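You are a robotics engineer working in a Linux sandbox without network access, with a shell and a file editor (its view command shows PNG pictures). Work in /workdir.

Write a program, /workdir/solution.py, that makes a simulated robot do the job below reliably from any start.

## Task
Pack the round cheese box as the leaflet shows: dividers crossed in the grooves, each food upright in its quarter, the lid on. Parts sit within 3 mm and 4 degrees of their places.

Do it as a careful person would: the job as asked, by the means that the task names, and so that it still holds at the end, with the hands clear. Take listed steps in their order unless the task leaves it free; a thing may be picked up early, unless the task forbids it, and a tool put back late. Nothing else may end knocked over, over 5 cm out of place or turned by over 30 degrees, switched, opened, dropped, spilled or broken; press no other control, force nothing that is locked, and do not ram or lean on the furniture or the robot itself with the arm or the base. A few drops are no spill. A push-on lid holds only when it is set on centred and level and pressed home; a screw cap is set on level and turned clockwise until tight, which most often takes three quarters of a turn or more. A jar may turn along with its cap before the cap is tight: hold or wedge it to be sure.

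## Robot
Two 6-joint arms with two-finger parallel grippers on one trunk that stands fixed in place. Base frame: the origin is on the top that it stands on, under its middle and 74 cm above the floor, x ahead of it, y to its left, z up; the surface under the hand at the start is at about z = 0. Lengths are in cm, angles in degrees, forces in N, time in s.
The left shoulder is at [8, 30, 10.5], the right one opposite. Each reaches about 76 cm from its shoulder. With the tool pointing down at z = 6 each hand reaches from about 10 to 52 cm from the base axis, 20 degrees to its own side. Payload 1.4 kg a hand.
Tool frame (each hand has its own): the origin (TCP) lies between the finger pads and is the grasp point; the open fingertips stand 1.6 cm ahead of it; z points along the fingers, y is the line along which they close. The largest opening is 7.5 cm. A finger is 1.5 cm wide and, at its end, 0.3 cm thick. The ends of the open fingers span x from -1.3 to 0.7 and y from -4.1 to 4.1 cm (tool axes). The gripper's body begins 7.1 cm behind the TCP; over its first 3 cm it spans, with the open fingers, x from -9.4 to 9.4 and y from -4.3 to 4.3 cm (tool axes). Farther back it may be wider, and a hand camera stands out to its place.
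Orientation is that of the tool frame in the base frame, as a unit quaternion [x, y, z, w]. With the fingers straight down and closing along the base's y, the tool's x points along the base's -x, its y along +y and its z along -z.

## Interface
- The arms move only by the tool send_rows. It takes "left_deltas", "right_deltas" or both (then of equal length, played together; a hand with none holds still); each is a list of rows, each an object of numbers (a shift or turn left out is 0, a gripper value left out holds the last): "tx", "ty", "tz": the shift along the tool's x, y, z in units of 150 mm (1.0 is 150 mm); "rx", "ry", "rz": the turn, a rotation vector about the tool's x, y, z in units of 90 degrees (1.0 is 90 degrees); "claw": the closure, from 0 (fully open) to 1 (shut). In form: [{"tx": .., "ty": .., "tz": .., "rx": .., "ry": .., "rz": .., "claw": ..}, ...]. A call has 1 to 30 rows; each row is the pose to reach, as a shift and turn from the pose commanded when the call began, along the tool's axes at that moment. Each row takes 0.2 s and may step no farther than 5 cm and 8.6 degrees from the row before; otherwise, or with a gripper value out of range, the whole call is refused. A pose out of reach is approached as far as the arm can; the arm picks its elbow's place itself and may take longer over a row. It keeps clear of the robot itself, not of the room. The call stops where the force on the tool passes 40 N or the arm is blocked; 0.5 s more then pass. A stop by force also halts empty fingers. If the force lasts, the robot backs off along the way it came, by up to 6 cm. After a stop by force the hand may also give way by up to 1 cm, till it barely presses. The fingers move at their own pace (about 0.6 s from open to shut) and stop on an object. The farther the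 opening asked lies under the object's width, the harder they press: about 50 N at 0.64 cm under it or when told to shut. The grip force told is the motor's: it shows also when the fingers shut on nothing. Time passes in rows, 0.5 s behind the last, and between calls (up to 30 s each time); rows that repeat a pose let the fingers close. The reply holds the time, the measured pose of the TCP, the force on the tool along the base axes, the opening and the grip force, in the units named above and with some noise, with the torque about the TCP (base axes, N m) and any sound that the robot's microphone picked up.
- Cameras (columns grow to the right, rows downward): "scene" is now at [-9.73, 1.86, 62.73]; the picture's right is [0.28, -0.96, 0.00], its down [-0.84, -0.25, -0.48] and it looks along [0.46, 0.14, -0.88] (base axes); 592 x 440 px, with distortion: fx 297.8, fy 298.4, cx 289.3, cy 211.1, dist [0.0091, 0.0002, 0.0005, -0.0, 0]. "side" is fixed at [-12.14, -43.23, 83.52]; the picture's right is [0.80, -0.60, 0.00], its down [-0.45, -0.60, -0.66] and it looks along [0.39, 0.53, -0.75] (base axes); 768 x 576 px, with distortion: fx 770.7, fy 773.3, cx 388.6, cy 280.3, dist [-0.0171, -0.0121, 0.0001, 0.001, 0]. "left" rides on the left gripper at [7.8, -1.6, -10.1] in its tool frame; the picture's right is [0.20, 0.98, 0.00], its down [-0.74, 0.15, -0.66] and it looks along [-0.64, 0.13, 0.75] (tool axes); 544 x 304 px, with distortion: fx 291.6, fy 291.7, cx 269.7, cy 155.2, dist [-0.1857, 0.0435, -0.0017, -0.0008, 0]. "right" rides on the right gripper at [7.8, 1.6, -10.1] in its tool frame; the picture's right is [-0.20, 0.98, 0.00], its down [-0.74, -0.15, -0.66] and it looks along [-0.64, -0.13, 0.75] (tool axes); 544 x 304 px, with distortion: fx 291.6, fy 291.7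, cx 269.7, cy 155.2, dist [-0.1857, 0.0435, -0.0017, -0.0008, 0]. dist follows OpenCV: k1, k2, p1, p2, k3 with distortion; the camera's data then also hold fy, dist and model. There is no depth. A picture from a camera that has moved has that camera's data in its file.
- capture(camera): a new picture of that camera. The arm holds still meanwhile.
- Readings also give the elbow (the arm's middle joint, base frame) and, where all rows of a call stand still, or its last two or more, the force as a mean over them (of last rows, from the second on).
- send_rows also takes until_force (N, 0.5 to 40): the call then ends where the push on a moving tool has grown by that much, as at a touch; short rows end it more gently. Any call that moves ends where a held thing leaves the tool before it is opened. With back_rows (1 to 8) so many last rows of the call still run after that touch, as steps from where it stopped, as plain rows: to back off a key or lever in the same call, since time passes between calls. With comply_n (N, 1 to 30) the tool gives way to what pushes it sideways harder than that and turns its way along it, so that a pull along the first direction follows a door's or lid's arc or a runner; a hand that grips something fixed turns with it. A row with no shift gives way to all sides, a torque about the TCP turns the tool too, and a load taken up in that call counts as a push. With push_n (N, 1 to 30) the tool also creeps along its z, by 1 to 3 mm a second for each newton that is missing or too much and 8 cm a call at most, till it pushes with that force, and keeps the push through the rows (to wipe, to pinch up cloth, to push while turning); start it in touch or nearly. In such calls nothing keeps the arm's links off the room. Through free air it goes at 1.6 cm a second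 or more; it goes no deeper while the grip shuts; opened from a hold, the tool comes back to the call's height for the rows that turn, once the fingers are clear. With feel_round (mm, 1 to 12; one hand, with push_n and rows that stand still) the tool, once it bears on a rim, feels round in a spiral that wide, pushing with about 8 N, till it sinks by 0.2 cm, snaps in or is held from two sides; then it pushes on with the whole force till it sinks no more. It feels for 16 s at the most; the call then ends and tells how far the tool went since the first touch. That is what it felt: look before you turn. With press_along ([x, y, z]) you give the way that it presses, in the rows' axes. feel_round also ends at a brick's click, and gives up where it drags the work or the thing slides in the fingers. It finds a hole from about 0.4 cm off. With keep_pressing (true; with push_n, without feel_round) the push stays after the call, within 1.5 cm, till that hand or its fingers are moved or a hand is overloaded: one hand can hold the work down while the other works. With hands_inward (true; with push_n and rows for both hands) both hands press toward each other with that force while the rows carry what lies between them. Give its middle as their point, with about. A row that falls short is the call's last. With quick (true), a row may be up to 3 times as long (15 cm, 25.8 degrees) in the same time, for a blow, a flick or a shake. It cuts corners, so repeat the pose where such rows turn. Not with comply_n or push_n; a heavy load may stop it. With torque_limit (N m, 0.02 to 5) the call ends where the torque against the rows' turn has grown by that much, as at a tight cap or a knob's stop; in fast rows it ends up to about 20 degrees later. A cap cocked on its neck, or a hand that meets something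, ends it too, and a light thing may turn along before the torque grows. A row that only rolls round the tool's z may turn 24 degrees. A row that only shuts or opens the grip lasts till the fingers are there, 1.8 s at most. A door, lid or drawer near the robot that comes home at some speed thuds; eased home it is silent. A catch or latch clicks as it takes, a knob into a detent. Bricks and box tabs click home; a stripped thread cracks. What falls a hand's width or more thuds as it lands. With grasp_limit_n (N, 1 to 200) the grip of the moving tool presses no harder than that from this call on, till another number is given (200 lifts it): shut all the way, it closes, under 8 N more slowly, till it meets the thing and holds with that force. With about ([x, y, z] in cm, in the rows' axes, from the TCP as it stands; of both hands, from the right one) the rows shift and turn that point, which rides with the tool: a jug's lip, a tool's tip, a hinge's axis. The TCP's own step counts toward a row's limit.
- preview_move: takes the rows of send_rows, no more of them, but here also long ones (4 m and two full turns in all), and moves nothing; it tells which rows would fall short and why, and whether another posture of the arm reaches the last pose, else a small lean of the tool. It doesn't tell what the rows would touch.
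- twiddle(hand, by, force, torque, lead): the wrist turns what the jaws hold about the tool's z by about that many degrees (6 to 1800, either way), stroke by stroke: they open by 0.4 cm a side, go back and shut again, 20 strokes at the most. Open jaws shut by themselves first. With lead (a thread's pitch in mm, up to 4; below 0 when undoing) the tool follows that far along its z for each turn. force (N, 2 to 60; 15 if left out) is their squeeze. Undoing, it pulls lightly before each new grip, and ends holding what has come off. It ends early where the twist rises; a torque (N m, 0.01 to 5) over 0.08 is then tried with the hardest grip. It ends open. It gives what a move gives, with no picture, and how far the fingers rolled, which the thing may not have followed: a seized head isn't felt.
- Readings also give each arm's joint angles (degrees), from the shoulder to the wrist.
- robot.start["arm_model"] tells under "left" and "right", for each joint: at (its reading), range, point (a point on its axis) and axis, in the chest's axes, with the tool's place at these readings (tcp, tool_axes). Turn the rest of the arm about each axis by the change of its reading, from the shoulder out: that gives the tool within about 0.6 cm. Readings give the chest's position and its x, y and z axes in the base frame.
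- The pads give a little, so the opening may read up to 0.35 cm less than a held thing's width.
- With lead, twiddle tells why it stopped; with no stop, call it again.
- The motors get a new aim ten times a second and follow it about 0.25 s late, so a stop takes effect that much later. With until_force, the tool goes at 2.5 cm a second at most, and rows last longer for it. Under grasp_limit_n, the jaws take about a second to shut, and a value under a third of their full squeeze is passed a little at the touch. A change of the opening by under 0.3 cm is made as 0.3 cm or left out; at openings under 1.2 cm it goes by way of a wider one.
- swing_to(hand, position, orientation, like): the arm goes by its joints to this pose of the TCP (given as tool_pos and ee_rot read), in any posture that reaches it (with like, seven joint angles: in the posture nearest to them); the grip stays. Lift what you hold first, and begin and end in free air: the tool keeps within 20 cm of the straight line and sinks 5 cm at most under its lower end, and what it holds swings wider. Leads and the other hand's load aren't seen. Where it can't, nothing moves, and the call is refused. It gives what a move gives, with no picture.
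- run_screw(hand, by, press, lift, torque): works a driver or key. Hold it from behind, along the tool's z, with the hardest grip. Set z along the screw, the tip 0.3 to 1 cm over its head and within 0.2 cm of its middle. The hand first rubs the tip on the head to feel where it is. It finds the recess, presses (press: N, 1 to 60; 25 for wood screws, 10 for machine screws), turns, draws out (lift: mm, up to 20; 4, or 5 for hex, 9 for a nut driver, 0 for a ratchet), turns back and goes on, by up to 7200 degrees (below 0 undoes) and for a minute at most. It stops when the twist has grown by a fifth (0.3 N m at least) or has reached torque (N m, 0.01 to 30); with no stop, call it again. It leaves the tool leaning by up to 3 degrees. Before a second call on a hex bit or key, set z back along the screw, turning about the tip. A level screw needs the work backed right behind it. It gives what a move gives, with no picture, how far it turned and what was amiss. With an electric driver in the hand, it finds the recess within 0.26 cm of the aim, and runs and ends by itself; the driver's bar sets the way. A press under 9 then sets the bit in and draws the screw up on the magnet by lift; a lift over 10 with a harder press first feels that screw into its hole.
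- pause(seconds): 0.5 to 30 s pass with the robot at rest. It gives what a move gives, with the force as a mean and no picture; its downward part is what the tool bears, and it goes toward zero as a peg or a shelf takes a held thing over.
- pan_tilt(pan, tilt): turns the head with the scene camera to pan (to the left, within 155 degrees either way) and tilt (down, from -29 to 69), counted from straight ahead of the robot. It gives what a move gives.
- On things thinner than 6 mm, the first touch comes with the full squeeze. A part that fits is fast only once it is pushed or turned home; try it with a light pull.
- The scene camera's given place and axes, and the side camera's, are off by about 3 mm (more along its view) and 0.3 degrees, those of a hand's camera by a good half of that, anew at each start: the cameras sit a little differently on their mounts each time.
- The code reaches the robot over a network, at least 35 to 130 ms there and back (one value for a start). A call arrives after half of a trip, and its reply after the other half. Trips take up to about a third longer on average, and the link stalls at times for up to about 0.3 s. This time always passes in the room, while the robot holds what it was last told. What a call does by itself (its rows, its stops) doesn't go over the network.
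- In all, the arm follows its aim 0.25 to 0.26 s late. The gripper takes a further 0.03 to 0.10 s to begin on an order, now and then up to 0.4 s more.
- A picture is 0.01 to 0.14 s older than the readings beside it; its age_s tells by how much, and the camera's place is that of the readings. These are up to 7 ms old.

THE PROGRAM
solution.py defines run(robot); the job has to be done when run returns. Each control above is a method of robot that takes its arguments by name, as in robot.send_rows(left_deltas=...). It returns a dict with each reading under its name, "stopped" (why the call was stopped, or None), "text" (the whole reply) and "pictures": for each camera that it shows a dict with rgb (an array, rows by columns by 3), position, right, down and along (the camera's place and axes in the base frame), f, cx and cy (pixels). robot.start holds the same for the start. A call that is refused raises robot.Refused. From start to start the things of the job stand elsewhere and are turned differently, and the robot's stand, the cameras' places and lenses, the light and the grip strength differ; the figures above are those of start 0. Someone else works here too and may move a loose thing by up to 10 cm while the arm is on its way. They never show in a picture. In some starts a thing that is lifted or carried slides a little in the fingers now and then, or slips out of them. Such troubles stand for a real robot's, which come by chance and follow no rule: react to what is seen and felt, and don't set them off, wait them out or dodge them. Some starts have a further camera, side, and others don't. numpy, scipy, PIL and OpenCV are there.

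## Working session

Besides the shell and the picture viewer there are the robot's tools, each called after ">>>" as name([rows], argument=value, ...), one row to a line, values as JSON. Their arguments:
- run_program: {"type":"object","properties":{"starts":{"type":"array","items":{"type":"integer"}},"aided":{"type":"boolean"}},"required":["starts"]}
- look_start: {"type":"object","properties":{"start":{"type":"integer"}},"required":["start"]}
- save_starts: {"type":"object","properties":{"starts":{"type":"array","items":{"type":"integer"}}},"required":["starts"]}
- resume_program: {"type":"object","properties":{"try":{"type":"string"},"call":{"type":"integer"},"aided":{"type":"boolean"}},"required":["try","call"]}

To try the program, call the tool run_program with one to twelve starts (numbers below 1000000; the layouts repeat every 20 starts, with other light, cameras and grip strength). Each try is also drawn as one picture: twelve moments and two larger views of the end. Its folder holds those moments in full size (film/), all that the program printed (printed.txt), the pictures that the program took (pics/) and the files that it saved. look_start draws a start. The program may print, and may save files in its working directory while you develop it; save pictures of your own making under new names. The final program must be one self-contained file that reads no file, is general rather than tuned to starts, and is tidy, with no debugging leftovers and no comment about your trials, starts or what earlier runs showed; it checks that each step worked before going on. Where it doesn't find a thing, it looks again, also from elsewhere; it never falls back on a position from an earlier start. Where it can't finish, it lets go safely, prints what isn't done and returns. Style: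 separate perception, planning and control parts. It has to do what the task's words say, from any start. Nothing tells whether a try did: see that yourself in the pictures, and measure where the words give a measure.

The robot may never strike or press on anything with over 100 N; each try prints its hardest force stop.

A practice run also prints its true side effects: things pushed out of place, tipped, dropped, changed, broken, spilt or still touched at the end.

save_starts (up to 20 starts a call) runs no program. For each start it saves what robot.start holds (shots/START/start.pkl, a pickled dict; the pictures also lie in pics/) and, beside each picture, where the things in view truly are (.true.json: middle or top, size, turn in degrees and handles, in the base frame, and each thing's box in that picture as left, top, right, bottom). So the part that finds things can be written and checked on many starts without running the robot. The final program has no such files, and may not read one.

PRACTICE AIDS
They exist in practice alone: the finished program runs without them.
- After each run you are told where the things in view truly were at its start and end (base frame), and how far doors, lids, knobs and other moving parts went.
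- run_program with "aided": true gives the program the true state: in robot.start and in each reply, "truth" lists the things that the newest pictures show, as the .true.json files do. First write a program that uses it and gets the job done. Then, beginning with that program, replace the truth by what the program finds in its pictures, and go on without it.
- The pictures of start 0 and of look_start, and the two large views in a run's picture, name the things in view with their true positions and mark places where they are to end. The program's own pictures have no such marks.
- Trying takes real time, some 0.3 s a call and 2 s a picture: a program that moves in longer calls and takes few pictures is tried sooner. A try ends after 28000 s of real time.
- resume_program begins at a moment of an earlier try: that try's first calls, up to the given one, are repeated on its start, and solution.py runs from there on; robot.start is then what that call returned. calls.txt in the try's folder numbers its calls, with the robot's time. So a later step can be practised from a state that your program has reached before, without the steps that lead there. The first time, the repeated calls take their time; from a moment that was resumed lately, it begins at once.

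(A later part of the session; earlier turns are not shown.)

```bash
cd /workdir; cp -r src src_v6; ls; ls dev; wc -l src/*
```

```text
dev
pics
runs
shots
solution.py
src
src_v1
src_v2
src_v3
src_v4
src_v5
src_v6
start0
build.py
c1.py
common.py
dbg.py
e.py
e1.py
e2.py
e2b.py
e3.py
e4.py
e5.py
e6.py
e_a.py
e_b.py
e_c.py
ed.py
edit1.py
edit10.py
edit11.py
edit12.py
edit2.py
edit3.py
edit4.py
edit5.py
edit6.py
edit7.py
edit8.py
edit9.py
eps.py
epv.py
ev.py
fa.pkl
fb.pkl
fit_004_start1.pkl
fit_004_start14.pkl
fit_004_start3.pkl
fit_all.pkl
fit_all2.pkl
g1.py
g1.txt
g2.py
g22.txt
g3.py
g4.py
harness.py
ims.pkl
j1.py
j2.py
kin.py
l1.py
l2.py
leaf.py
list.py
m0.png
m1.png
m1.py
m2.py
m3.py
m4.py
m5.py
mont.py
mv.py
p6.png
p7.png
per.py
pf.py
r1.py
r2.py
r3.py
r4.py
reach.py
replay.py
rp.py
s1.py
s2.py
s3.py
s4.py
show.sh
snap.py
sol.py
st.py
t1.py
t2.py
t3.py
t4.py
t4.txt
t5.py
t6.py
u1.py
u2.py
u3.py
u4.py
u5.py
u6.py
u7.py
w1.py
w2.py
wall.py
x1.py
x2.py
x3.py
x4.py
x5.py
x6.py
x7.py
x8.py
x9.py
xl.py
z.png
   133 src/p0_geometry.py
   569 src/p1_models.py
   650 src/p2_perception.py
   284 src/p3_planning.py
   136 src/p4_control.py
   518 src/p5_job.py
  2290 total
```

```bash
cd /workdir; cat src/p0_geometry.py src/p1*.py
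```

```text
"""Pack the round cheese box: two crossed dividers, four foods, then the lid.

The file has these parts:
  geometry    poses and rotations
  models      the shapes of the arms and of the things
  perception  edge fits in the pictures, fused into one belief about things and arm errors
  planning    grips, viewpoints and routes that are in reach and clear of everything
  control     moving one arm and its fingers
  job         the steps of the leaflet, each checked, and recovery from setbacks

Lengths are in cm, angles in degrees, forces in N. Poses are 4 x 4 matrices, or stacks of them.
"""
from collections import namedtuple
from contextlib import contextmanager, suppress
from copy import copy
from itertools import product

import cv2
import numpy as np
from scipy.spatial.transform import Rotation

HANDS = ("left", "right")


class Setback(Exception):
    """A step did not work out; the job looks around again and retries."""


class NoRoute(Setback):
    """A move was not begun, since something is in the way."""


# ======================================================================================
# Geometry
# ======================================================================================

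X, Y, Z = np.eye(3)


def unit(v):
    return v / (np.linalg.norm(v, axis=-1, keepdims=True) + 1e-12)


def dot(a, b):
    return (a * b).sum(-1)


def wrap(angle, period=360):
    return (angle + period / 2) % period - period / 2


def heading(v):
    return np.degrees(np.arctan2(v[..., 1], v[..., 0]))


def level(angle):
    """The level unit vector with this heading."""
    a = np.radians(angle)
    return np.stack([np.cos(a), np.sin(a), np.zeros_like(a)], -1)


def rotation(vector):
    vector = np.asarray(vector, float)
    matrices = Rotation.from_rotvec(vector.reshape(-1, 3), degrees=True).as_matrix()
    return matrices.reshape(vector.shape[:-1] + (3, 3))


def about(axis, angle):
    return rotation(np.multiply.outer(angle, axis))


def pose(R=np.eye(3), p=(0, 0, 0)):
    R, p = np.asarray(R, float), np.asarray(p, float)
    T = np.zeros(np.broadcast_shapes(R.shape[:-2], p.shape[:-1]) + (4, 4))
    T[..., :3, :3], T[..., :3, 3], T[..., 3, 3] = R, p, 1
    return T


def invert(T):
    R = np.swapaxes(T[..., :3, :3], -1, -2)
    return pose(R, -dot(R, T[..., None, :3, 3]))


def apply(T, points):
    return points @ np.swapaxes(T[..., :3, :3], -1, -2) + T[..., None, :3, 3]


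def twist(x):
    """The pose given by a shift and a rotation vector."""
    return pose(rotation(x[..., 3:]), x[..., :3])


def untwist(T):
    turn = Rotation.from_matrix(T[..., :3, :3].reshape(-1, 3, 3)).as_rotvec(degrees=True)
    return np.concatenate([T[..., :3, 3], turn.reshape(T.shape[:-2] + (3,))], -1)


def raised(T, height):
    return pose(p=np.multiply.outer(height, Z)) @ T


def tilt_of(T):
    return np.degrees(np.arccos(np.clip(T[2, 2], -1, 1)))


def grid(*axes):
    """All combinations of the values, as one array per axis."""
    return [a.ravel() for a in np.meshgrid(*axes, indexing="ij")]


FINGERS_DOWN = np.diag([-1.0, 1.0, -1.0])


def tool_pose(p, yaw, pitch, roll=0.0):
    """The hand's camera looks towards yaw; a positive pitch points the fingers that way too."""
    return pose(about(Z, yaw) @ about(-Y, pitch) @ about(X, roll) @ FINGERS_DOWN, p)


def tool_angles(T):
    R = T[..., :3, :3] @ FINGERS_DOWN
    return (heading(R[..., 0]), np.degrees(np.arcsin(R[..., 2, 0])),
            np.degrees(np.arctan2(R[..., 2, 1], R[..., 2, 2])))


def read_tool(reply, hand):
    return pose(Rotation.from_quat(reply[hand + "_ee_rot"]).as_matrix(), reply[hand + "_tool_pos"])


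def read_camera(picture):
    axes = np.array([picture["right"], picture["down"], picture["along"]]).T
    return pose(Rotation.from_matrix(axes).as_matrix(), picture["position"])


# ======================================================================================
# Models: the arms
# ======================================================================================

MAX_OPENING = 7.5
NO_POINTS = np.zeros((0, 3))
TIP = 1.6 * Z
# Cross sections of a finger in the tool frame: z, x of its back, x of its front, thickness.
FINGER = np.array([(1.6, 0.6, -0.5, 0.3), (-0.9, 0.75, -3.1, 0.8), (-3.0, 0.85, -5.8, 1.6),
                   (-5.5, 0.85, -9.0, 2.3), (-9.0, 0.85, -9.0, 2.3)])
PALM = np.array([(x, y, z) for x in (0.7, -3, -6, -9.5) for y in (-3.7, 0, 3.7) for z in (-7, -9.5)])


def ball_gap(centres, radii, other_centres, other_radii):
    gaps = np.linalg.norm(centres[..., :, None, :] - other_centres[..., None, :, :], axis=-1)
    return (gaps - radii[:, None] - other_radii).min((-1, -2))


def finger_section(z):
    return (np.interp(z, FINGER[::-1, 0], FINGER[::-1, k]) for k in (1, 2, 3))


def finger_corners(z, opening):
    """Corners of both fingers' cross sections at the heights z, indexed [finger, height, corner]."""
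    back, front, thick = finger_section(z)
    return np.array([[(x, side * (opening / 2 + y), z) for x in (back, front) for y in (0 * z, thick)]
                     for side in (-1, 1)]).transpose(0, 3, 1, 2)


def finger_edges(opening):
    return finger_corners(np.r_[np.arange(1.6, -4, -0.25), -4.5, -5.5], opening).reshape(-1, 3)


def finger_distance(points, opening):
    """Signed distance from the fingers, of points in the tool frame."""
    x, y, z = np.moveaxis(points, -1, 0)
    back, front, thick = finger_section(z)
    out = np.abs(y) - opening / 2
    return np.maximum.reduce([x - back, 0.7 * (front - x), -out, out - thick, z - TIP[2]])


class Linkage:
    """Closed-form kinematics of one arm: a turning base, three pitch joints, a side and a roll joint."""

    MIN_BEND, MAX_SIDE = 22, 68  # these keep it away from its singular postures
    UPPER_ARM = slice(0, 6)  # of the chain of links

    def __init__(self, start, hand):
        model, used = start["arm_model"][hand], [0, 1, 3, 4, 5, 6]
        points = np.array(model["point"])[used] + start["chest position"]
        axes = np.array(model["axis"])[used]
        tool = pose(np.array(model["tool_axes"]).T, np.add(model["tcp"], start["chest position"]))
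        wrist = points[5] + axes[5] * dot(points[4] - points[5], axes[5])
        self.wrist = apply(invert(tool), wrist[None])[0]
        self.base = points[0] * (1, 1, 0)
        self.shoulder = np.linalg.norm((points[1] - points[0])[:2]), points[1, 2]
        self.lengths = np.linalg.norm(np.diff([*points[1:4], wrist], axis=0), axis=1)
        self.limits = np.array(model["range"])[used]
        self.limits[1:4] += (self.solve(tool)[0] - np.array(model["at"])[used])[1:4, None]
        self.limits[0] = -120, 120
        self.limits[2, 0] = self.MIN_BEND
        self.limits[4] = -self.MAX_SIDE, self.MAX_SIDE
        self.mount = invert(read_tool(start, hand)) @ read_camera(start["pictures"][hand])

    def solve(self, T):
        """Joint angles, a point on each joint's axis, and the axes, for the tool pose T."""
        upper, fore, short = self.lengths
        wrist = T[..., :3, :3] @ self.wrist + T[..., :3, 3]
        out = unit((wrist - self.base) * (1, 1, 0))
        across, fingers = np.cross(Z, out), T[..., :3, 2]
        down = unit(fingers - across * dot(fingers, across)[..., None])
        side_axis = np.cross(down, across)
        shoulder = self.base + out * self.shoulder[0] + Z * self.shoulder[1]
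        knuckle = wrist - short * down
        span = np.linalg.norm(knuckle - shoulder, axis=-1)
        bend = np.arccos(np.clip((span ** 2 - upper ** 2 - fore ** 2) / (2 * upper * fore), -1, 1))
        lean = (np.arctan2(dot(knuckle - shoulder, out), (knuckle - shoulder)[..., 2])
                - np.arctan2(fore * np.sin(bend), upper + fore * np.cos(bend)))
        elbow = shoulder + upper * (out * np.sin(lean)[..., None] + Z * np.cos(lean)[..., None])
        dip = np.pi - np.arctan2(dot(down, out), -down[..., 2])
        angles = np.stack([np.arctan2(out[..., 1], out[..., 0]), lean, bend, dip - lean - bend,
                           np.arcsin(dot(fingers, across)),
                           np.arctan2(dot(side_axis, T[..., :3, 1]), -dot(side_axis, T[..., :3, 0]))], -1)
        points = np.stack(np.broadcast_arrays(self.base, shoulder, elbow, knuckle, wrist, wrist), -2)
        axes = np.stack(np.broadcast_arrays(Z, across, across, across, side_axis, fingers), -2)
        return np.degrees(angles), points, axes

    def slack(self, T):
        """Degrees left to the nearest joint limit; negative when T is out of reach."""
        angles = self.solve(T)[0]
        return np.minimum(angles - self.limits[:, 0], self.limits[:, 1] - angles).min(-1)

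    def turned(self, T, angles):
        """The tool pose T after each joint has turned by its angle."""
        _, points, axes = self.solve(T)
        for joint in range(5, -1, -1):
            R = rotation(axes[..., joint, :] * angles[..., joint, None])
            T = pose(R, points[..., joint, :] - dot(R, points[..., None, joint, :])) @ T
        return T

    def gravity(self, T):
        """Rough torque (N m) of the arm's weight about each joint."""
        _, points, axes = self.solve(T)
        _, shoulder, elbow, knuckle = np.moveaxis(points, -2, 0)[:4]
        hand = T[..., :3, :3] @ (self.wrist + 4.6 * Z) + T[..., :3, 3]
        loads = [((shoulder + elbow) / 2, 0.8, 1), (elbow, 0.5, 1), ((elbow + knuckle) / 2, 0.6, 2),
                 (knuckle, 0.4, 2), (hand, 0.9, 5)]
        return sum(dot(axes, np.cross(centre[..., None, :] - points, -0.0981 * mass * Z)) * (np.arange(6) <= joint)
                   for centre, mass, joint in loads)

    def links(self, T):
        """Centres and radii of a chain of balls that covers the arm up to its wrist and the motor beside that."""
        _, points, axes = self.solve(T)
        chain = [(points[..., 0, :] + 6 * Z, 5.5)]
        for a, b, count, radius in ((1, 2, 5, 4.8), (2, 3, 5, 4.5), (3, 4, 2, 4.0)):
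            chain += [(points[..., a, :] + (points[..., b, :] - points[..., a, :]) * k / count, radius)
                      for k in range(count)]
        chain += [(points[..., 4, :] + out * axes[..., 4, :], 4.0) for out in (0, 7)]
        return np.stack([c for c, _ in chain], -2), np.array([r for _, r in chain])

    def housing(self, T):
        """Balls that cover the hand's motor, its camera and its palm."""
        camera = self.mount[:3, 3]
        centres = np.vstack([self.wrist + 5.5 * Z, camera * (0.4, 0.5, 1.1), camera, PALM])
        return apply(T, centres), np.r_[3.5, 2.0, 2.3, np.full(len(PALM), 0.8)]

    def self_gap(self, T):
        """From the hand to its own shoulder and upper arm; the robot won't go where this is negative."""
        (centres, radii), (hand, sizes) = self.links(T), self.housing(T)
        return ball_gap(hand, sizes + 0.4 * (sizes > 1), centres[..., self.UPPER_ARM, :], radii[self.UPPER_ARM])

    def balls(self, T, fingers=NO_POINTS):
        """The links and the housing, and these points on the fingers."""
        centres, radii = zip(self.links(T), self.housing(T), (apply(T, fingers), np.zeros(len(fingers))))
        return np.concatenate(centres, -2), np.concatenate(radii)


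# ======================================================================================
# Models: the things
# ======================================================================================
# A thing's frame has its origin under its middle, z up. Colours are "tones": the logarithms of
# brightness, of red over green and of green over blue, less those of the wooden table.
# An edge is a row of: point, tangent, a direction across it, and the way the tone changes in
# that direction (zero if it may change in any way).
# A patch is a row of: point, tone, tolerance.

ANY, BRIGHTER, GREENER, YELLOWER = np.array([(0, 0, 0), (1, 0, 0), (-0.45, -0.89, 0), (0.5, 0.4, 0.77)])
WOOD = (0.0, 0.0, 0.0, 0.4, 0.06, 0.09)
TRAY_FLOOR = 0.4


def edges_along(points, tangents, across, change):
    return np.hstack(np.broadcast_arrays(points, tangents, np.array(across, float), change))


def line_edges(a, b, count, across, change):
    a, b = np.array(a, float), np.array(b, float)
    return edges_along(a + np.outer((np.arange(count) + 0.5) / count, b - a), unit(b - a), across, change)


def spokes(count):
    return level(np.linspace(0, 360, 2 * count, endpoint=False)[1::2])


def ring_edges(out, radius, z, across, change):
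    return edges_along(out * radius + z * Z, np.cross(Z, out), across, change)


def facing(out, eye, radius):
    """The spokes on the side of a cylinder that the eye sees squarely."""
    return out[out @ eye > radius + 0.2 * np.hypot(*eye[:2])]


def drum_edges(eye, radius, low, high, fillet, count=40, top=True, foot=True):
    """The outline of a cylinder round z with rounded rims."""
    out, rows = spokes(count), []
    far = out @ eye < radius
    for z, way, wanted in ((high - fillet, Z, top), (low + fillet, -Z, foot)):
        if wanted:
            arc = out[far == (way @ (eye - z * Z) > 0)]
            core, tangent = arc * (radius - fillet) + z * Z, np.cross(Z, arc)
            normal = unit(np.cross(tangent, eye - core))
            normal *= np.sign(dot(normal, arc + way))[:, None]
            rows.append(edges_along(core + fillet * normal, tangent, normal, ANY))
    distance = np.hypot(*eye[:2])
    if distance > radius + 1:
        for side in level(heading(eye) + np.array([-1, 1]) * np.degrees(np.arccos(radius / distance))):
            rows.append(line_edges(side * radius + (low + fillet) * Z, side * radius + (high - fillet) * Z,
                                   max(2, round(2 * (high - low))), side, ANY))
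    return np.vstack(rows)


def patches_at(points, colour):
    return np.hstack([points, np.tile(colour, (len(points), 1))])


def block_distance(points, centre, half):
    gap = np.abs(points - centre) - half
    return np.linalg.norm(np.maximum(gap, 0), axis=-1) + np.minimum(gap.max(-1), 0)


def drum_distance(points, radius, low, high, bore=None):
    r = np.hypot(points[..., 0], points[..., 1])
    radial = r - radius if bore is None else np.maximum(r - radius, bore - r)
    axial = np.maximum(low - points[..., 2], points[..., 2] - high)
    return np.hypot(np.maximum(radial, 0), np.maximum(axial, 0)) + np.minimum(np.maximum(radial, axial), 0)


def tips_at(points, yaw, pitch, roll=0.0):
    """Tool poses with the fingertips at the points."""
    return tool_pose(points, yaw, pitch, roll) @ pose(p=-TIP)


# A way to rest: the thing's pose over a spot on the ground, and the turns about the vertical that
# are worth trying, as seen from a camera.
Posture = namedtuple("Posture", "pose yaws")


class Thing:
    """A shape that can be found in pictures and kept clear of."""

    name = ""
    radius = height = 0.0
    symmetry = 0  # the least turn about z that leaves it unchanged; 0 for a round thing

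    def postures(self):
        """The upright one comes first."""
        yaws = {0: [0.0], 180: np.arange(-84.0, 90, 6), 360: np.arange(-44.0, 45, 4)}[self.symmetry]
< truncated lines 362-400 >
... points[:, 2]) / (eye[2] - points[:, 2]))[:, None]
        return edges[np.hypot(at_rim[:, 0], at_rim[:, 1]) < self.bore - 0.2]

    def groove_edges(self, eye):
        """The ribs beside the empty grooves, and the tops of the dividers in the others."""
        rows = [np.zeros((0, 12))]
        for yaw in (0, 90, 180, 270):
            out = level(yaw)
            for side in (np.cross(Z, out), np.cross(out, Z)):
                if yaw % 180 in self.filled:
                    top = side * Divider.width / 2 + (self.floor + Divider.height) * Z
                    rows.append(line_edges(top + 0.8 * out, top + 7.4 * out, 14, -side,
                                           BRIGHTER if side @ eye > 1 else ANY))
                elif out @ eye < 5.5:
                    for offset, across in ((0.264, side), (0.70, -side)):
                        foot = out * self.rib_radius + side * offset
                        rows.append(line_edges(foot + Z, foot + 4.1 * Z, 12, across, BRIGHTER))
        return self.shows_inside(eye, np.vstack(rows))

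    def edges(self, eye):
        out = spokes(120)
        far, near, floor = out[out @ eye < 6], out[out @ eye > 11], out[::2][out[::2] @ eye < 5]
        rows = [ring_edges(far, self.bore, self.height, far, BRIGHTER),
                ring_edges(out, self.radius, self.height, out, ANY),
                ring_edges(near, 8.75, 1.226, Z, GREENER), ring_edges(near, 8.75, 3.309, -Z, GREENER),
                self.shows_inside(eye, ring_edges(floor, self.bore, 0.42, -floor, BRIGHTER))]
        return np.vstack(rows + [self.groove_edges(eye)] * self.grooves_known)

    def patches(self, eye):
        return np.vstack([patches_at(facing(spokes(24), eye, 8.75) * 8.75 + 2.27 * Z, self.band),
                          patches_at(spokes(12) * 8.52 + self.height * Z, (0.1, 0, 0, 0.5, 0.08, 0.12))])

    def distance(self, points):
        ribs = np.stack([np.abs(points[..., :2]).max(-1), np.abs(points[..., :2]).min(-1), points[..., 2]], -1)
        return np.minimum.reduce([drum_distance(points, self.radius, 0, self.height, self.bore),
                                  drum_distance(points, self.radius, 0, self.floor),
                                  block_distance(ribs, (8.0, 0, 2.4), (0.45, 0.7, 2.4))])


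class Leaflet(Thing):
    """The leaflet's foot runs along x, and it leans back towards y."""

    name, radius, height, symmetry = "leaflet", 21.0, 26.5, 360
    slope = about(-X, 29)
    paper = (0.2, -0.1, -0.18, 0.25, 0.04, 0.05)

    def edges(self, eye):
        up, half = self.slope[:, 2], self.radius * X
        return np.vstack([line_edges(0.4 * up - half, 0.4 * up + half, 40, up, (0.4, -0.45, -0.8))]
                         + [line_edges(s * half + up, s * half + 12 * up, 12, s * X, ANY) for s in (-1, 1)])

    def patches(self, eye):
        row = np.outer(np.linspace(-19.5, 19.5, 10), X)
        return np.vstack([patches_at(row + 2.2 * self.slope[:, 2], self.paper),
                          patches_at(row[::3] - 1.5 * Y, WOOD),
                          patches_at(np.outer((-23, 23), X) + Y, WOOD)])

    def distance(self, points):
        return block_distance(points @ self.slope, (0, 5, 15), (self.radius, 5, 16))


class Tray:
    """A flat rectangle with a rim, round these points of the table."""

    rim_height = 1.2

    def __init__(self, points):
        centre, size, yaw = cv2.minAreaRect(points.astype(np.float32))
        self.frame, self.half = invert(pose(about(Z, yaw), (*centre, 0))), np.array(size) / 2

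    def inset(self, points):
        """How far within its outline the points are."""
        return (self.half - np.abs(apply(self.frame, points)[..., :2])).min(-1)

    def distance(self, points):
        """From its rim."""
        return np.maximum(np.abs(self.inset(points)) - 0.5, points[..., 2] - self.rim_height)


class Rack:
    """The two pairs of blocks on the tray between which a divider stands at the pose T."""

    def __init__(self, T):
        self.frame = invert(T)

    def distance(self, points):
        return block_distance(np.abs(apply(self.frame, points)), (4.9, 0, 0), (0.6, 0.95, 1.6))


# Tool poses in a part's frame to choose from, how well each holds it, its width there, the force to use,
# by how many degrees it may sway about the tool's x, and how exactly the hand has to be placed.
Grips = namedtuple("Grips", "poses merits width squeeze sway tolerance", defaults=[0.25, 0.13])


class Part(Thing):
    """A thing to be packed."""

    play = (1.2, 2.0)  # by how much the open fingers are wider than it: at least, and where there is room
    stands = True      # on its own, so that it can be put down and gripped anew
    seat = None        # its pose in the packed box, whose x points right and y away from the robot
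    tolerance = None   # from that pose: sideways, in height and in degrees

    def grips(self):
        """The grips by which it can be packed."""
        raise NotImplementedError

    def rescue_grips(self):
        """Further kinds of grips, by which it can be picked up when it has fallen over."""
        return []

    def turns(self):
        """Turns about z that leave it unchanged."""
        return pose(about(Z, np.arange(0.0, 360, self.symmetry or 7.5)))


class Divider(Part):
    radius, height, width, chamfer, symmetry = 8.2, 4.4, 0.4, 0.3, 180
    entry, tolerance, stands = Box.rib_top, (0.5, 0.25, 2.0), False
    colour = (-0.5, 0.1, 0.09, 0.55, 0.07, 0.1)

    def __init__(self, name, notch_up, yaw):
        self.name, self.notch_up, self.yaw = name, notch_up, yaw
        self.seat = pose(about(Z, yaw), Box.floor * Z)

    def postures(self):
        return super().postures() + [  # flat on the ground, and on the blocks of its tray
            Posture(pose(about(X, 90), (0, self.height / 2, z)), np.arange(-84.0, 90, 6))
            for z in (self.width / 2, 1.8)]

    def edges(self, eye):
        near, top = np.sign(eye[1]) * 0.2 * Y, self.height * Z
        low, high = (2.4, 4.1) if self.notch_up else (0.3, 2.0)
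        rows = [line_edges(near + (x, 0, low), near + (x, 0, high), 5, X, ANY)
                for x in (-0.27, 0.27) if abs(eye[1]) > abs(eye[0])]
        for out in (X, -X):
            inner, outer = 0.8 * out, 7.8 * out
            rim = top + (-near if eye[2] > self.height else near)
            rows.append(line_edges(rim + inner, rim + outer, 18, Z, ANY))
            if eye[2] - self.height > abs(eye[1]):
                rows.append(line_edges(top + near + inner, top + near + outer, 18, -near, BRIGHTER))
            if abs(eye[1]) > 1:
                foot = -near if eye[2] < 0 else near
                rows.append(line_edges(foot + inner, foot + outer, 18, -Z, ANY))
            end = self.radius * out + (-near if out @ eye > self.radius else near)
            rows.append(line_edges(end + 0.4 * Z, end + 4.0 * Z, 12, out, ANY))
            rows += self.corner_edges(eye, out)
        return np.vstack(rows)

    def corner_edges(self, eye, out):
        """The short edges across the chamfered corners of one end, which show from nearby and edge-on."""
        end, c = self.radius * out, self.chamfer
        corners = (end - c * out, end + c * Z, end + (self.height - c) * Z, end - c * out + self.height * Z)
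        faces = unit(np.array([-Z, out - Z, out, out + Z, Z]))
        return [line_edges(corner - 0.12 * Y, corner + 0.12 * Y, 4, out + Z, ANY) for k, corner in enumerate(corners)
                if (faces[k:k + 2] @ unit(eye - corner)).max() > 0.3
                and abs(unit(eye - corner)[1]) < 0.5 and np.linalg.norm(eye - corner) < 18]

    def patches(self, eye):
        """On its face; seen edge-on, that mirrors its surroundings, and then on its upper edge."""
        x, z = grid((-7.4, -5, -2.5, 2.5, 5, 7.4), (1.2, 3.2))
        if abs(unit(eye)[1]) < 0.2:
            z = 0 * x + self.height * (eye[2] > 0)
        return patches_at(np.c_[x, 0 * x, z], self.colour)

    def distance(self, points):
        return block_distance(points, (0, 0, self.height / 2), (self.radius, self.width / 2, self.height / 2))

    def hull(self):
        return np.stack(grid(np.linspace(-self.radius, self.radius, 17), (-0.2, 0.2), (0, self.height)), -1)

    def grips(self):
        offset, depth, pitch = grid((-4, -3.2, -2.6, 2.6, 3.2, 4), (1.5, 2.1), np.arange(-10.0, 41, 5))
        merits = -np.abs(pitch - 18) / 60 - np.abs(offset) / 5 + 0.1 * (offset > 0) + depth
        return Grips(tips_at(np.c_[offset, 0 * offset, self.height - depth], 0, pitch), merits, self.width, 40)

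    def on_face(self, poses):
        """Into its own frame, from one that lies on either of its faces with x along it and z up."""
        return np.concatenate([pose(about(X, side), self.height / 2 * Z) @ poses for side in (-90, 90)])

    def rescue_grips(self):
        """By an end, by its lower edge, or from one long edge to the other."""
        upright = self.grips()
        yaw, slant = grid((0, 180), np.arange(-40.0, 41, 10))
        ends = tips_at((self.radius - 2.2, 0, self.height / 2), yaw, yaw - 90 + slant)
        offset, pitch, skew = grid((-6.5, -4, -1.6, 1.6, 4, 6.5), np.arange(-10.0, 41, 10), np.arange(-24.0, 25, 8))
        across = pose(about(X, skew)) @ tips_at(np.outer(offset, X), 0, pitch)
        across[:, :3, 3] += across[:, :3, 2] * (0.25 + np.abs(skew) / 26)[:, None]
        merits = -np.abs(pitch - 5) / 40 - np.abs(skew) / 16 - np.abs(offset) / 5
        return [Grips(ends, 1 - np.abs(slant) / 60, self.width, 40),
                upright._replace(poses=pose(about(X, 180), self.height * Z) @ upright.poses),
                Grips(self.on_face(across), np.tile(merits, 2), self.height, 12, 5, 0.3)]

    def touches(self):
        """With the fingertips just before the end that its x points to, when it lies on either face."""
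        yaw, pitch = np.array([(0, -10), (0, 0), (0, 10), (0, 20), (180, 25), (180, 35), (180, 45)], float).T
        poses = self.on_face(tips_at((self.radius + 1.1, 0, -0.15), yaw, pitch))
        return Grips(poses, np.zeros(len(poses)), 0, 0)


class Food(Part):
    """A round food; rings are its printed edges: radius, height and the change of tone upwards."""

    play, tolerance = (0.45, 1.6), (0.25, 0.3, 3.0)

    def __init__(self, name, quarter, radius, height, fillet, squeeze, top, side, rings=()):
        self.name, self.radius, self.height, self.fillet = name, radius, height, fillet
        self.top, self.side, self.rings = top, side, rings
        self.squeeze = squeeze
        self.seat = pose(p=(3.25 * quarter[0], 3.25 * quarter[1], Box.floor))

    def silhouette(self, eye):
        return drum_edges(eye, self.radius, 0, self.height, self.fillet)

    def postures(self):
        lying = pose(about(Y, 90), (-self.height / 2, 0, self.radius))
        return super().postures() + [Posture(lying, np.arange(0.0, 360, 22.5))]

    def edges(self, eye):
        near = facing(spokes(40), eye, self.radius)
        return np.vstack([self.silhouette(eye)]
                         + [ring_edges(near, r, z, Z, change) for r, z, change in self.rings])

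    def patches(self, eye):
        z, colour = self.side
        top = spokes(8 if eye[2] > self.height + 2 else 0) * (self.radius - 0.7) + self.height * Z
        return np.vstack([patches_at(top, self.top),
                          patches_at(facing(spokes(12), eye, self.radius) * self.radius + z * Z, colour)])

    def grips(self):
        shift, depth, pitch = grid((-0.4, 0.0, 0.4, 0.8), (1.3, 1.7), np.arange(10.0, 41, 5))
        merits = -np.abs(pitch - 20) / 100 - np.abs(shift) / 4 + depth / 4
        poses = tips_at(np.c_[shift, 0 * shift, self.height - depth], 0, pitch)
        return Grips(poses, merits, 2 * self.radius, self.squeeze)

    def rescue_grips(self):
        """Across its middle, from the side or from below, which leaves its top free."""
        pitch = np.arange(120.0, 286, 5)
        poses = tips_at(self.height / 2 * Z, 0, pitch) @ pose(p=0.8 * Z)
        return [Grips(poses, -np.abs(pitch - 210) / 200, 2 * self.radius, self.squeeze)]


class Jar(Food):
    cap_radius, cap_foot = 2.03, 3.33

    def postures(self):
        return super().postures() + [Posture(pose(about(X, 180), self.height * Z), [0.0])]

    def silhouette(self, eye):
        return np.vstack([drum_edges(eye, self.cap_radius, self.cap_foot, self.height, 0.05, foot=False),
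                          drum_edges(eye, self.radius, 0, 3.2, 0.2, top=False)])


class Lid(Part):
    name, radius, height = "lid", 9.14, 4.0
    entry, tolerance = Box.height, (0.7, 0.18, 1.5)
    top, knob_foot, knob_radius = 1.62, 2.5, 1.27
    seat = pose(p=4.5 * Z)

    def edges(self, eye):
        out = spokes(100)
        near = facing(out, eye, self.radius)
        return np.vstack([drum_edges(eye, self.knob_radius, self.knob_foot, self.height, 0.25, count=24),
                          ring_edges(out, self.radius, self.top, out, ANY),
                          ring_edges(near, self.radius, 0, Z, ANY),
                          ring_edges(out, 7.29, self.top, out, GREENER),
                          ring_edges(out, 7.64, self.top, -out, GREENER)])

    def patches(self, eye):
        return np.vstack([patches_at(spokes(4) * 0.6 + self.height * Z, (-0.7, 0.12, -0.1, 0.45, 0.1, 0.12)),
                          patches_at(spokes(8) * 8.4 + self.top * Z, (0.2, -0.01, 0.03, 0.35, 0.06, 0.09))])

    def distance(self, points):
        return np.minimum(drum_distance(points, self.radius, 0, self.top),
                          drum_distance(points, self.knob_radius, 0, self.height))

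    def hull(self):
        return np.vstack([spokes(24) * self.radius, spokes(24) * self.radius + self.top * Z,
                          spokes(8) * self.knob_radius + self.height * Z])

    def grips(self):
        pitch = np.arange(5.0, 36, 5)
        return Grips(tips_at((self.top + 0.5) * Z, 0, pitch), -np.abs(pitch - 18) / 60, 2 * self.knob_radius, 40)


def leaflet_steps():
    """The parts in the order in which the leaflet packs them, each with its seat."""
    red, white = (-0.6, 0.7, -0.22, 0.6, 0.3, 0.12), (0.25, -0.11, -0.17, 0.45, 0.05, 0.07)
    return [
        Divider("divider with its notch up", True, 0),
        Divider("divider with its notch down", False, 90),
        Food("cheddar", (1, 1), 2.28, 3.72, 0.28, 6, red, (2.0, red)),
        Food("crackers", (-1, 1), 2.155, 4.05, 0.05, 6,
             (0.12, 0.08, 0.18, 0.35, 0.06, 0.08), (2.0, (-0.7, -0.6, -0.6, 0.6, 0.3, 0.25)),
             [(2.15, 1.15, -YELLOWER), (2.15, 2.85, YELLOWER), (2.13, 4.03, BRIGHTER)]),
        Food("goat cheese", (-1, -1), 2.1, 3.5, 0.15, 5,
             white, (2.4, (-0.1, -0.08, -0.14, 0.45, 0.06, 0.08)), [(2.06, 3.46, BRIGHTER)]),
        Jar("jar", (1, -1), 2.09, 4.27, 0.05, 7,
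            (-0.2, 0.1, 0.58, 0.7, 0.12, 0.25), (1.5, (-0.3, -0.07, -0.12, 0.6, 0.08, 0.12)),
            [(2.09, 0.67, BRIGHTER), (2.09, 2.28, -BRIGHTER), (2.03, 3.33, YELLOWER)]),
        Lid(),
    ]
```

```bash
cd /workdir; sed -n 215,272p src/p1_models.py
```

```text
# are worth trying, as seen from a camera.
Posture = namedtuple("Posture", "pose yaws")


class Thing:
    """A shape that can be found in pictures and kept clear of."""

    name = ""
    radius = height = 0.0
    symmetry = 0  # the least turn about z that leaves it unchanged; 0 for a round thing

    def postures(self):
        """The upright one comes first."""
        yaws = {0: [0.0], 180: np.arange(-84.0, 90, 6), 360: np.arange(-44.0, 45, 4)}[self.symmetry]
        return [Posture(np.eye(4), yaws)]

    def edges(self, eye):
        """The edges that show from the eye, which is given in the thing's frame."""
        raise NotImplementedError

    def patches(self, eye):
        """Spots of known colour that show from the eye."""
        raise NotImplementedError

    def distance(self, points):
        """Signed distance from the thing's surface."""
        return drum_distance(points, self.radius, 0, self.height)

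    def hull(self):
        """Points round its underside and its top."""
        return np.vstack([spokes(16) * self.radius + z * Z for z in (0, self.height)])

    def middle(self, T):
        return T[..., :3, 3] + self.height / 2 * T[..., :3, 2]

    def wobble(self):
        """Shifts and turns about its middle that each move its outline by about 1 cm."""
        arms = np.cross(np.eye(3)[:, None], self.hull() - self.height / 2 * Z)
        return np.r_[1, 1, 1, np.degrees(0.9 / np.linalg.norm(arms, axis=-1).max(1))]


class Box(Thing):
    name, radius, height = "box", 8.7, 5.6
    bore, floor, rib_radius, rib_top = 8.33, 0.5, 7.54, 4.8
    band = (-0.8, -0.38, -0.04, 0.5, 0.22, 0.18)

    def __init__(self):
        self.grooves_known = False
        self.filled = set()  # headings of the pairs of grooves that hold a divider

    def shows_inside(self, eye, edges):
        points = edges[:, :3]
        at_rim = points + (eye - points) * ((self.height - points[:, 2]) / (eye[2] - points[:, 2]))[:, None]
        return edges[np.hypot(at_rim[:, 0], at_rim[:, 1]) < self.bore - 0.2]

    def groove_edges(self, eye):
        """The ribs beside the empty grooves, and the tops of the dividers in the others."""
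        rows = [np.zeros((0, 12))]
```

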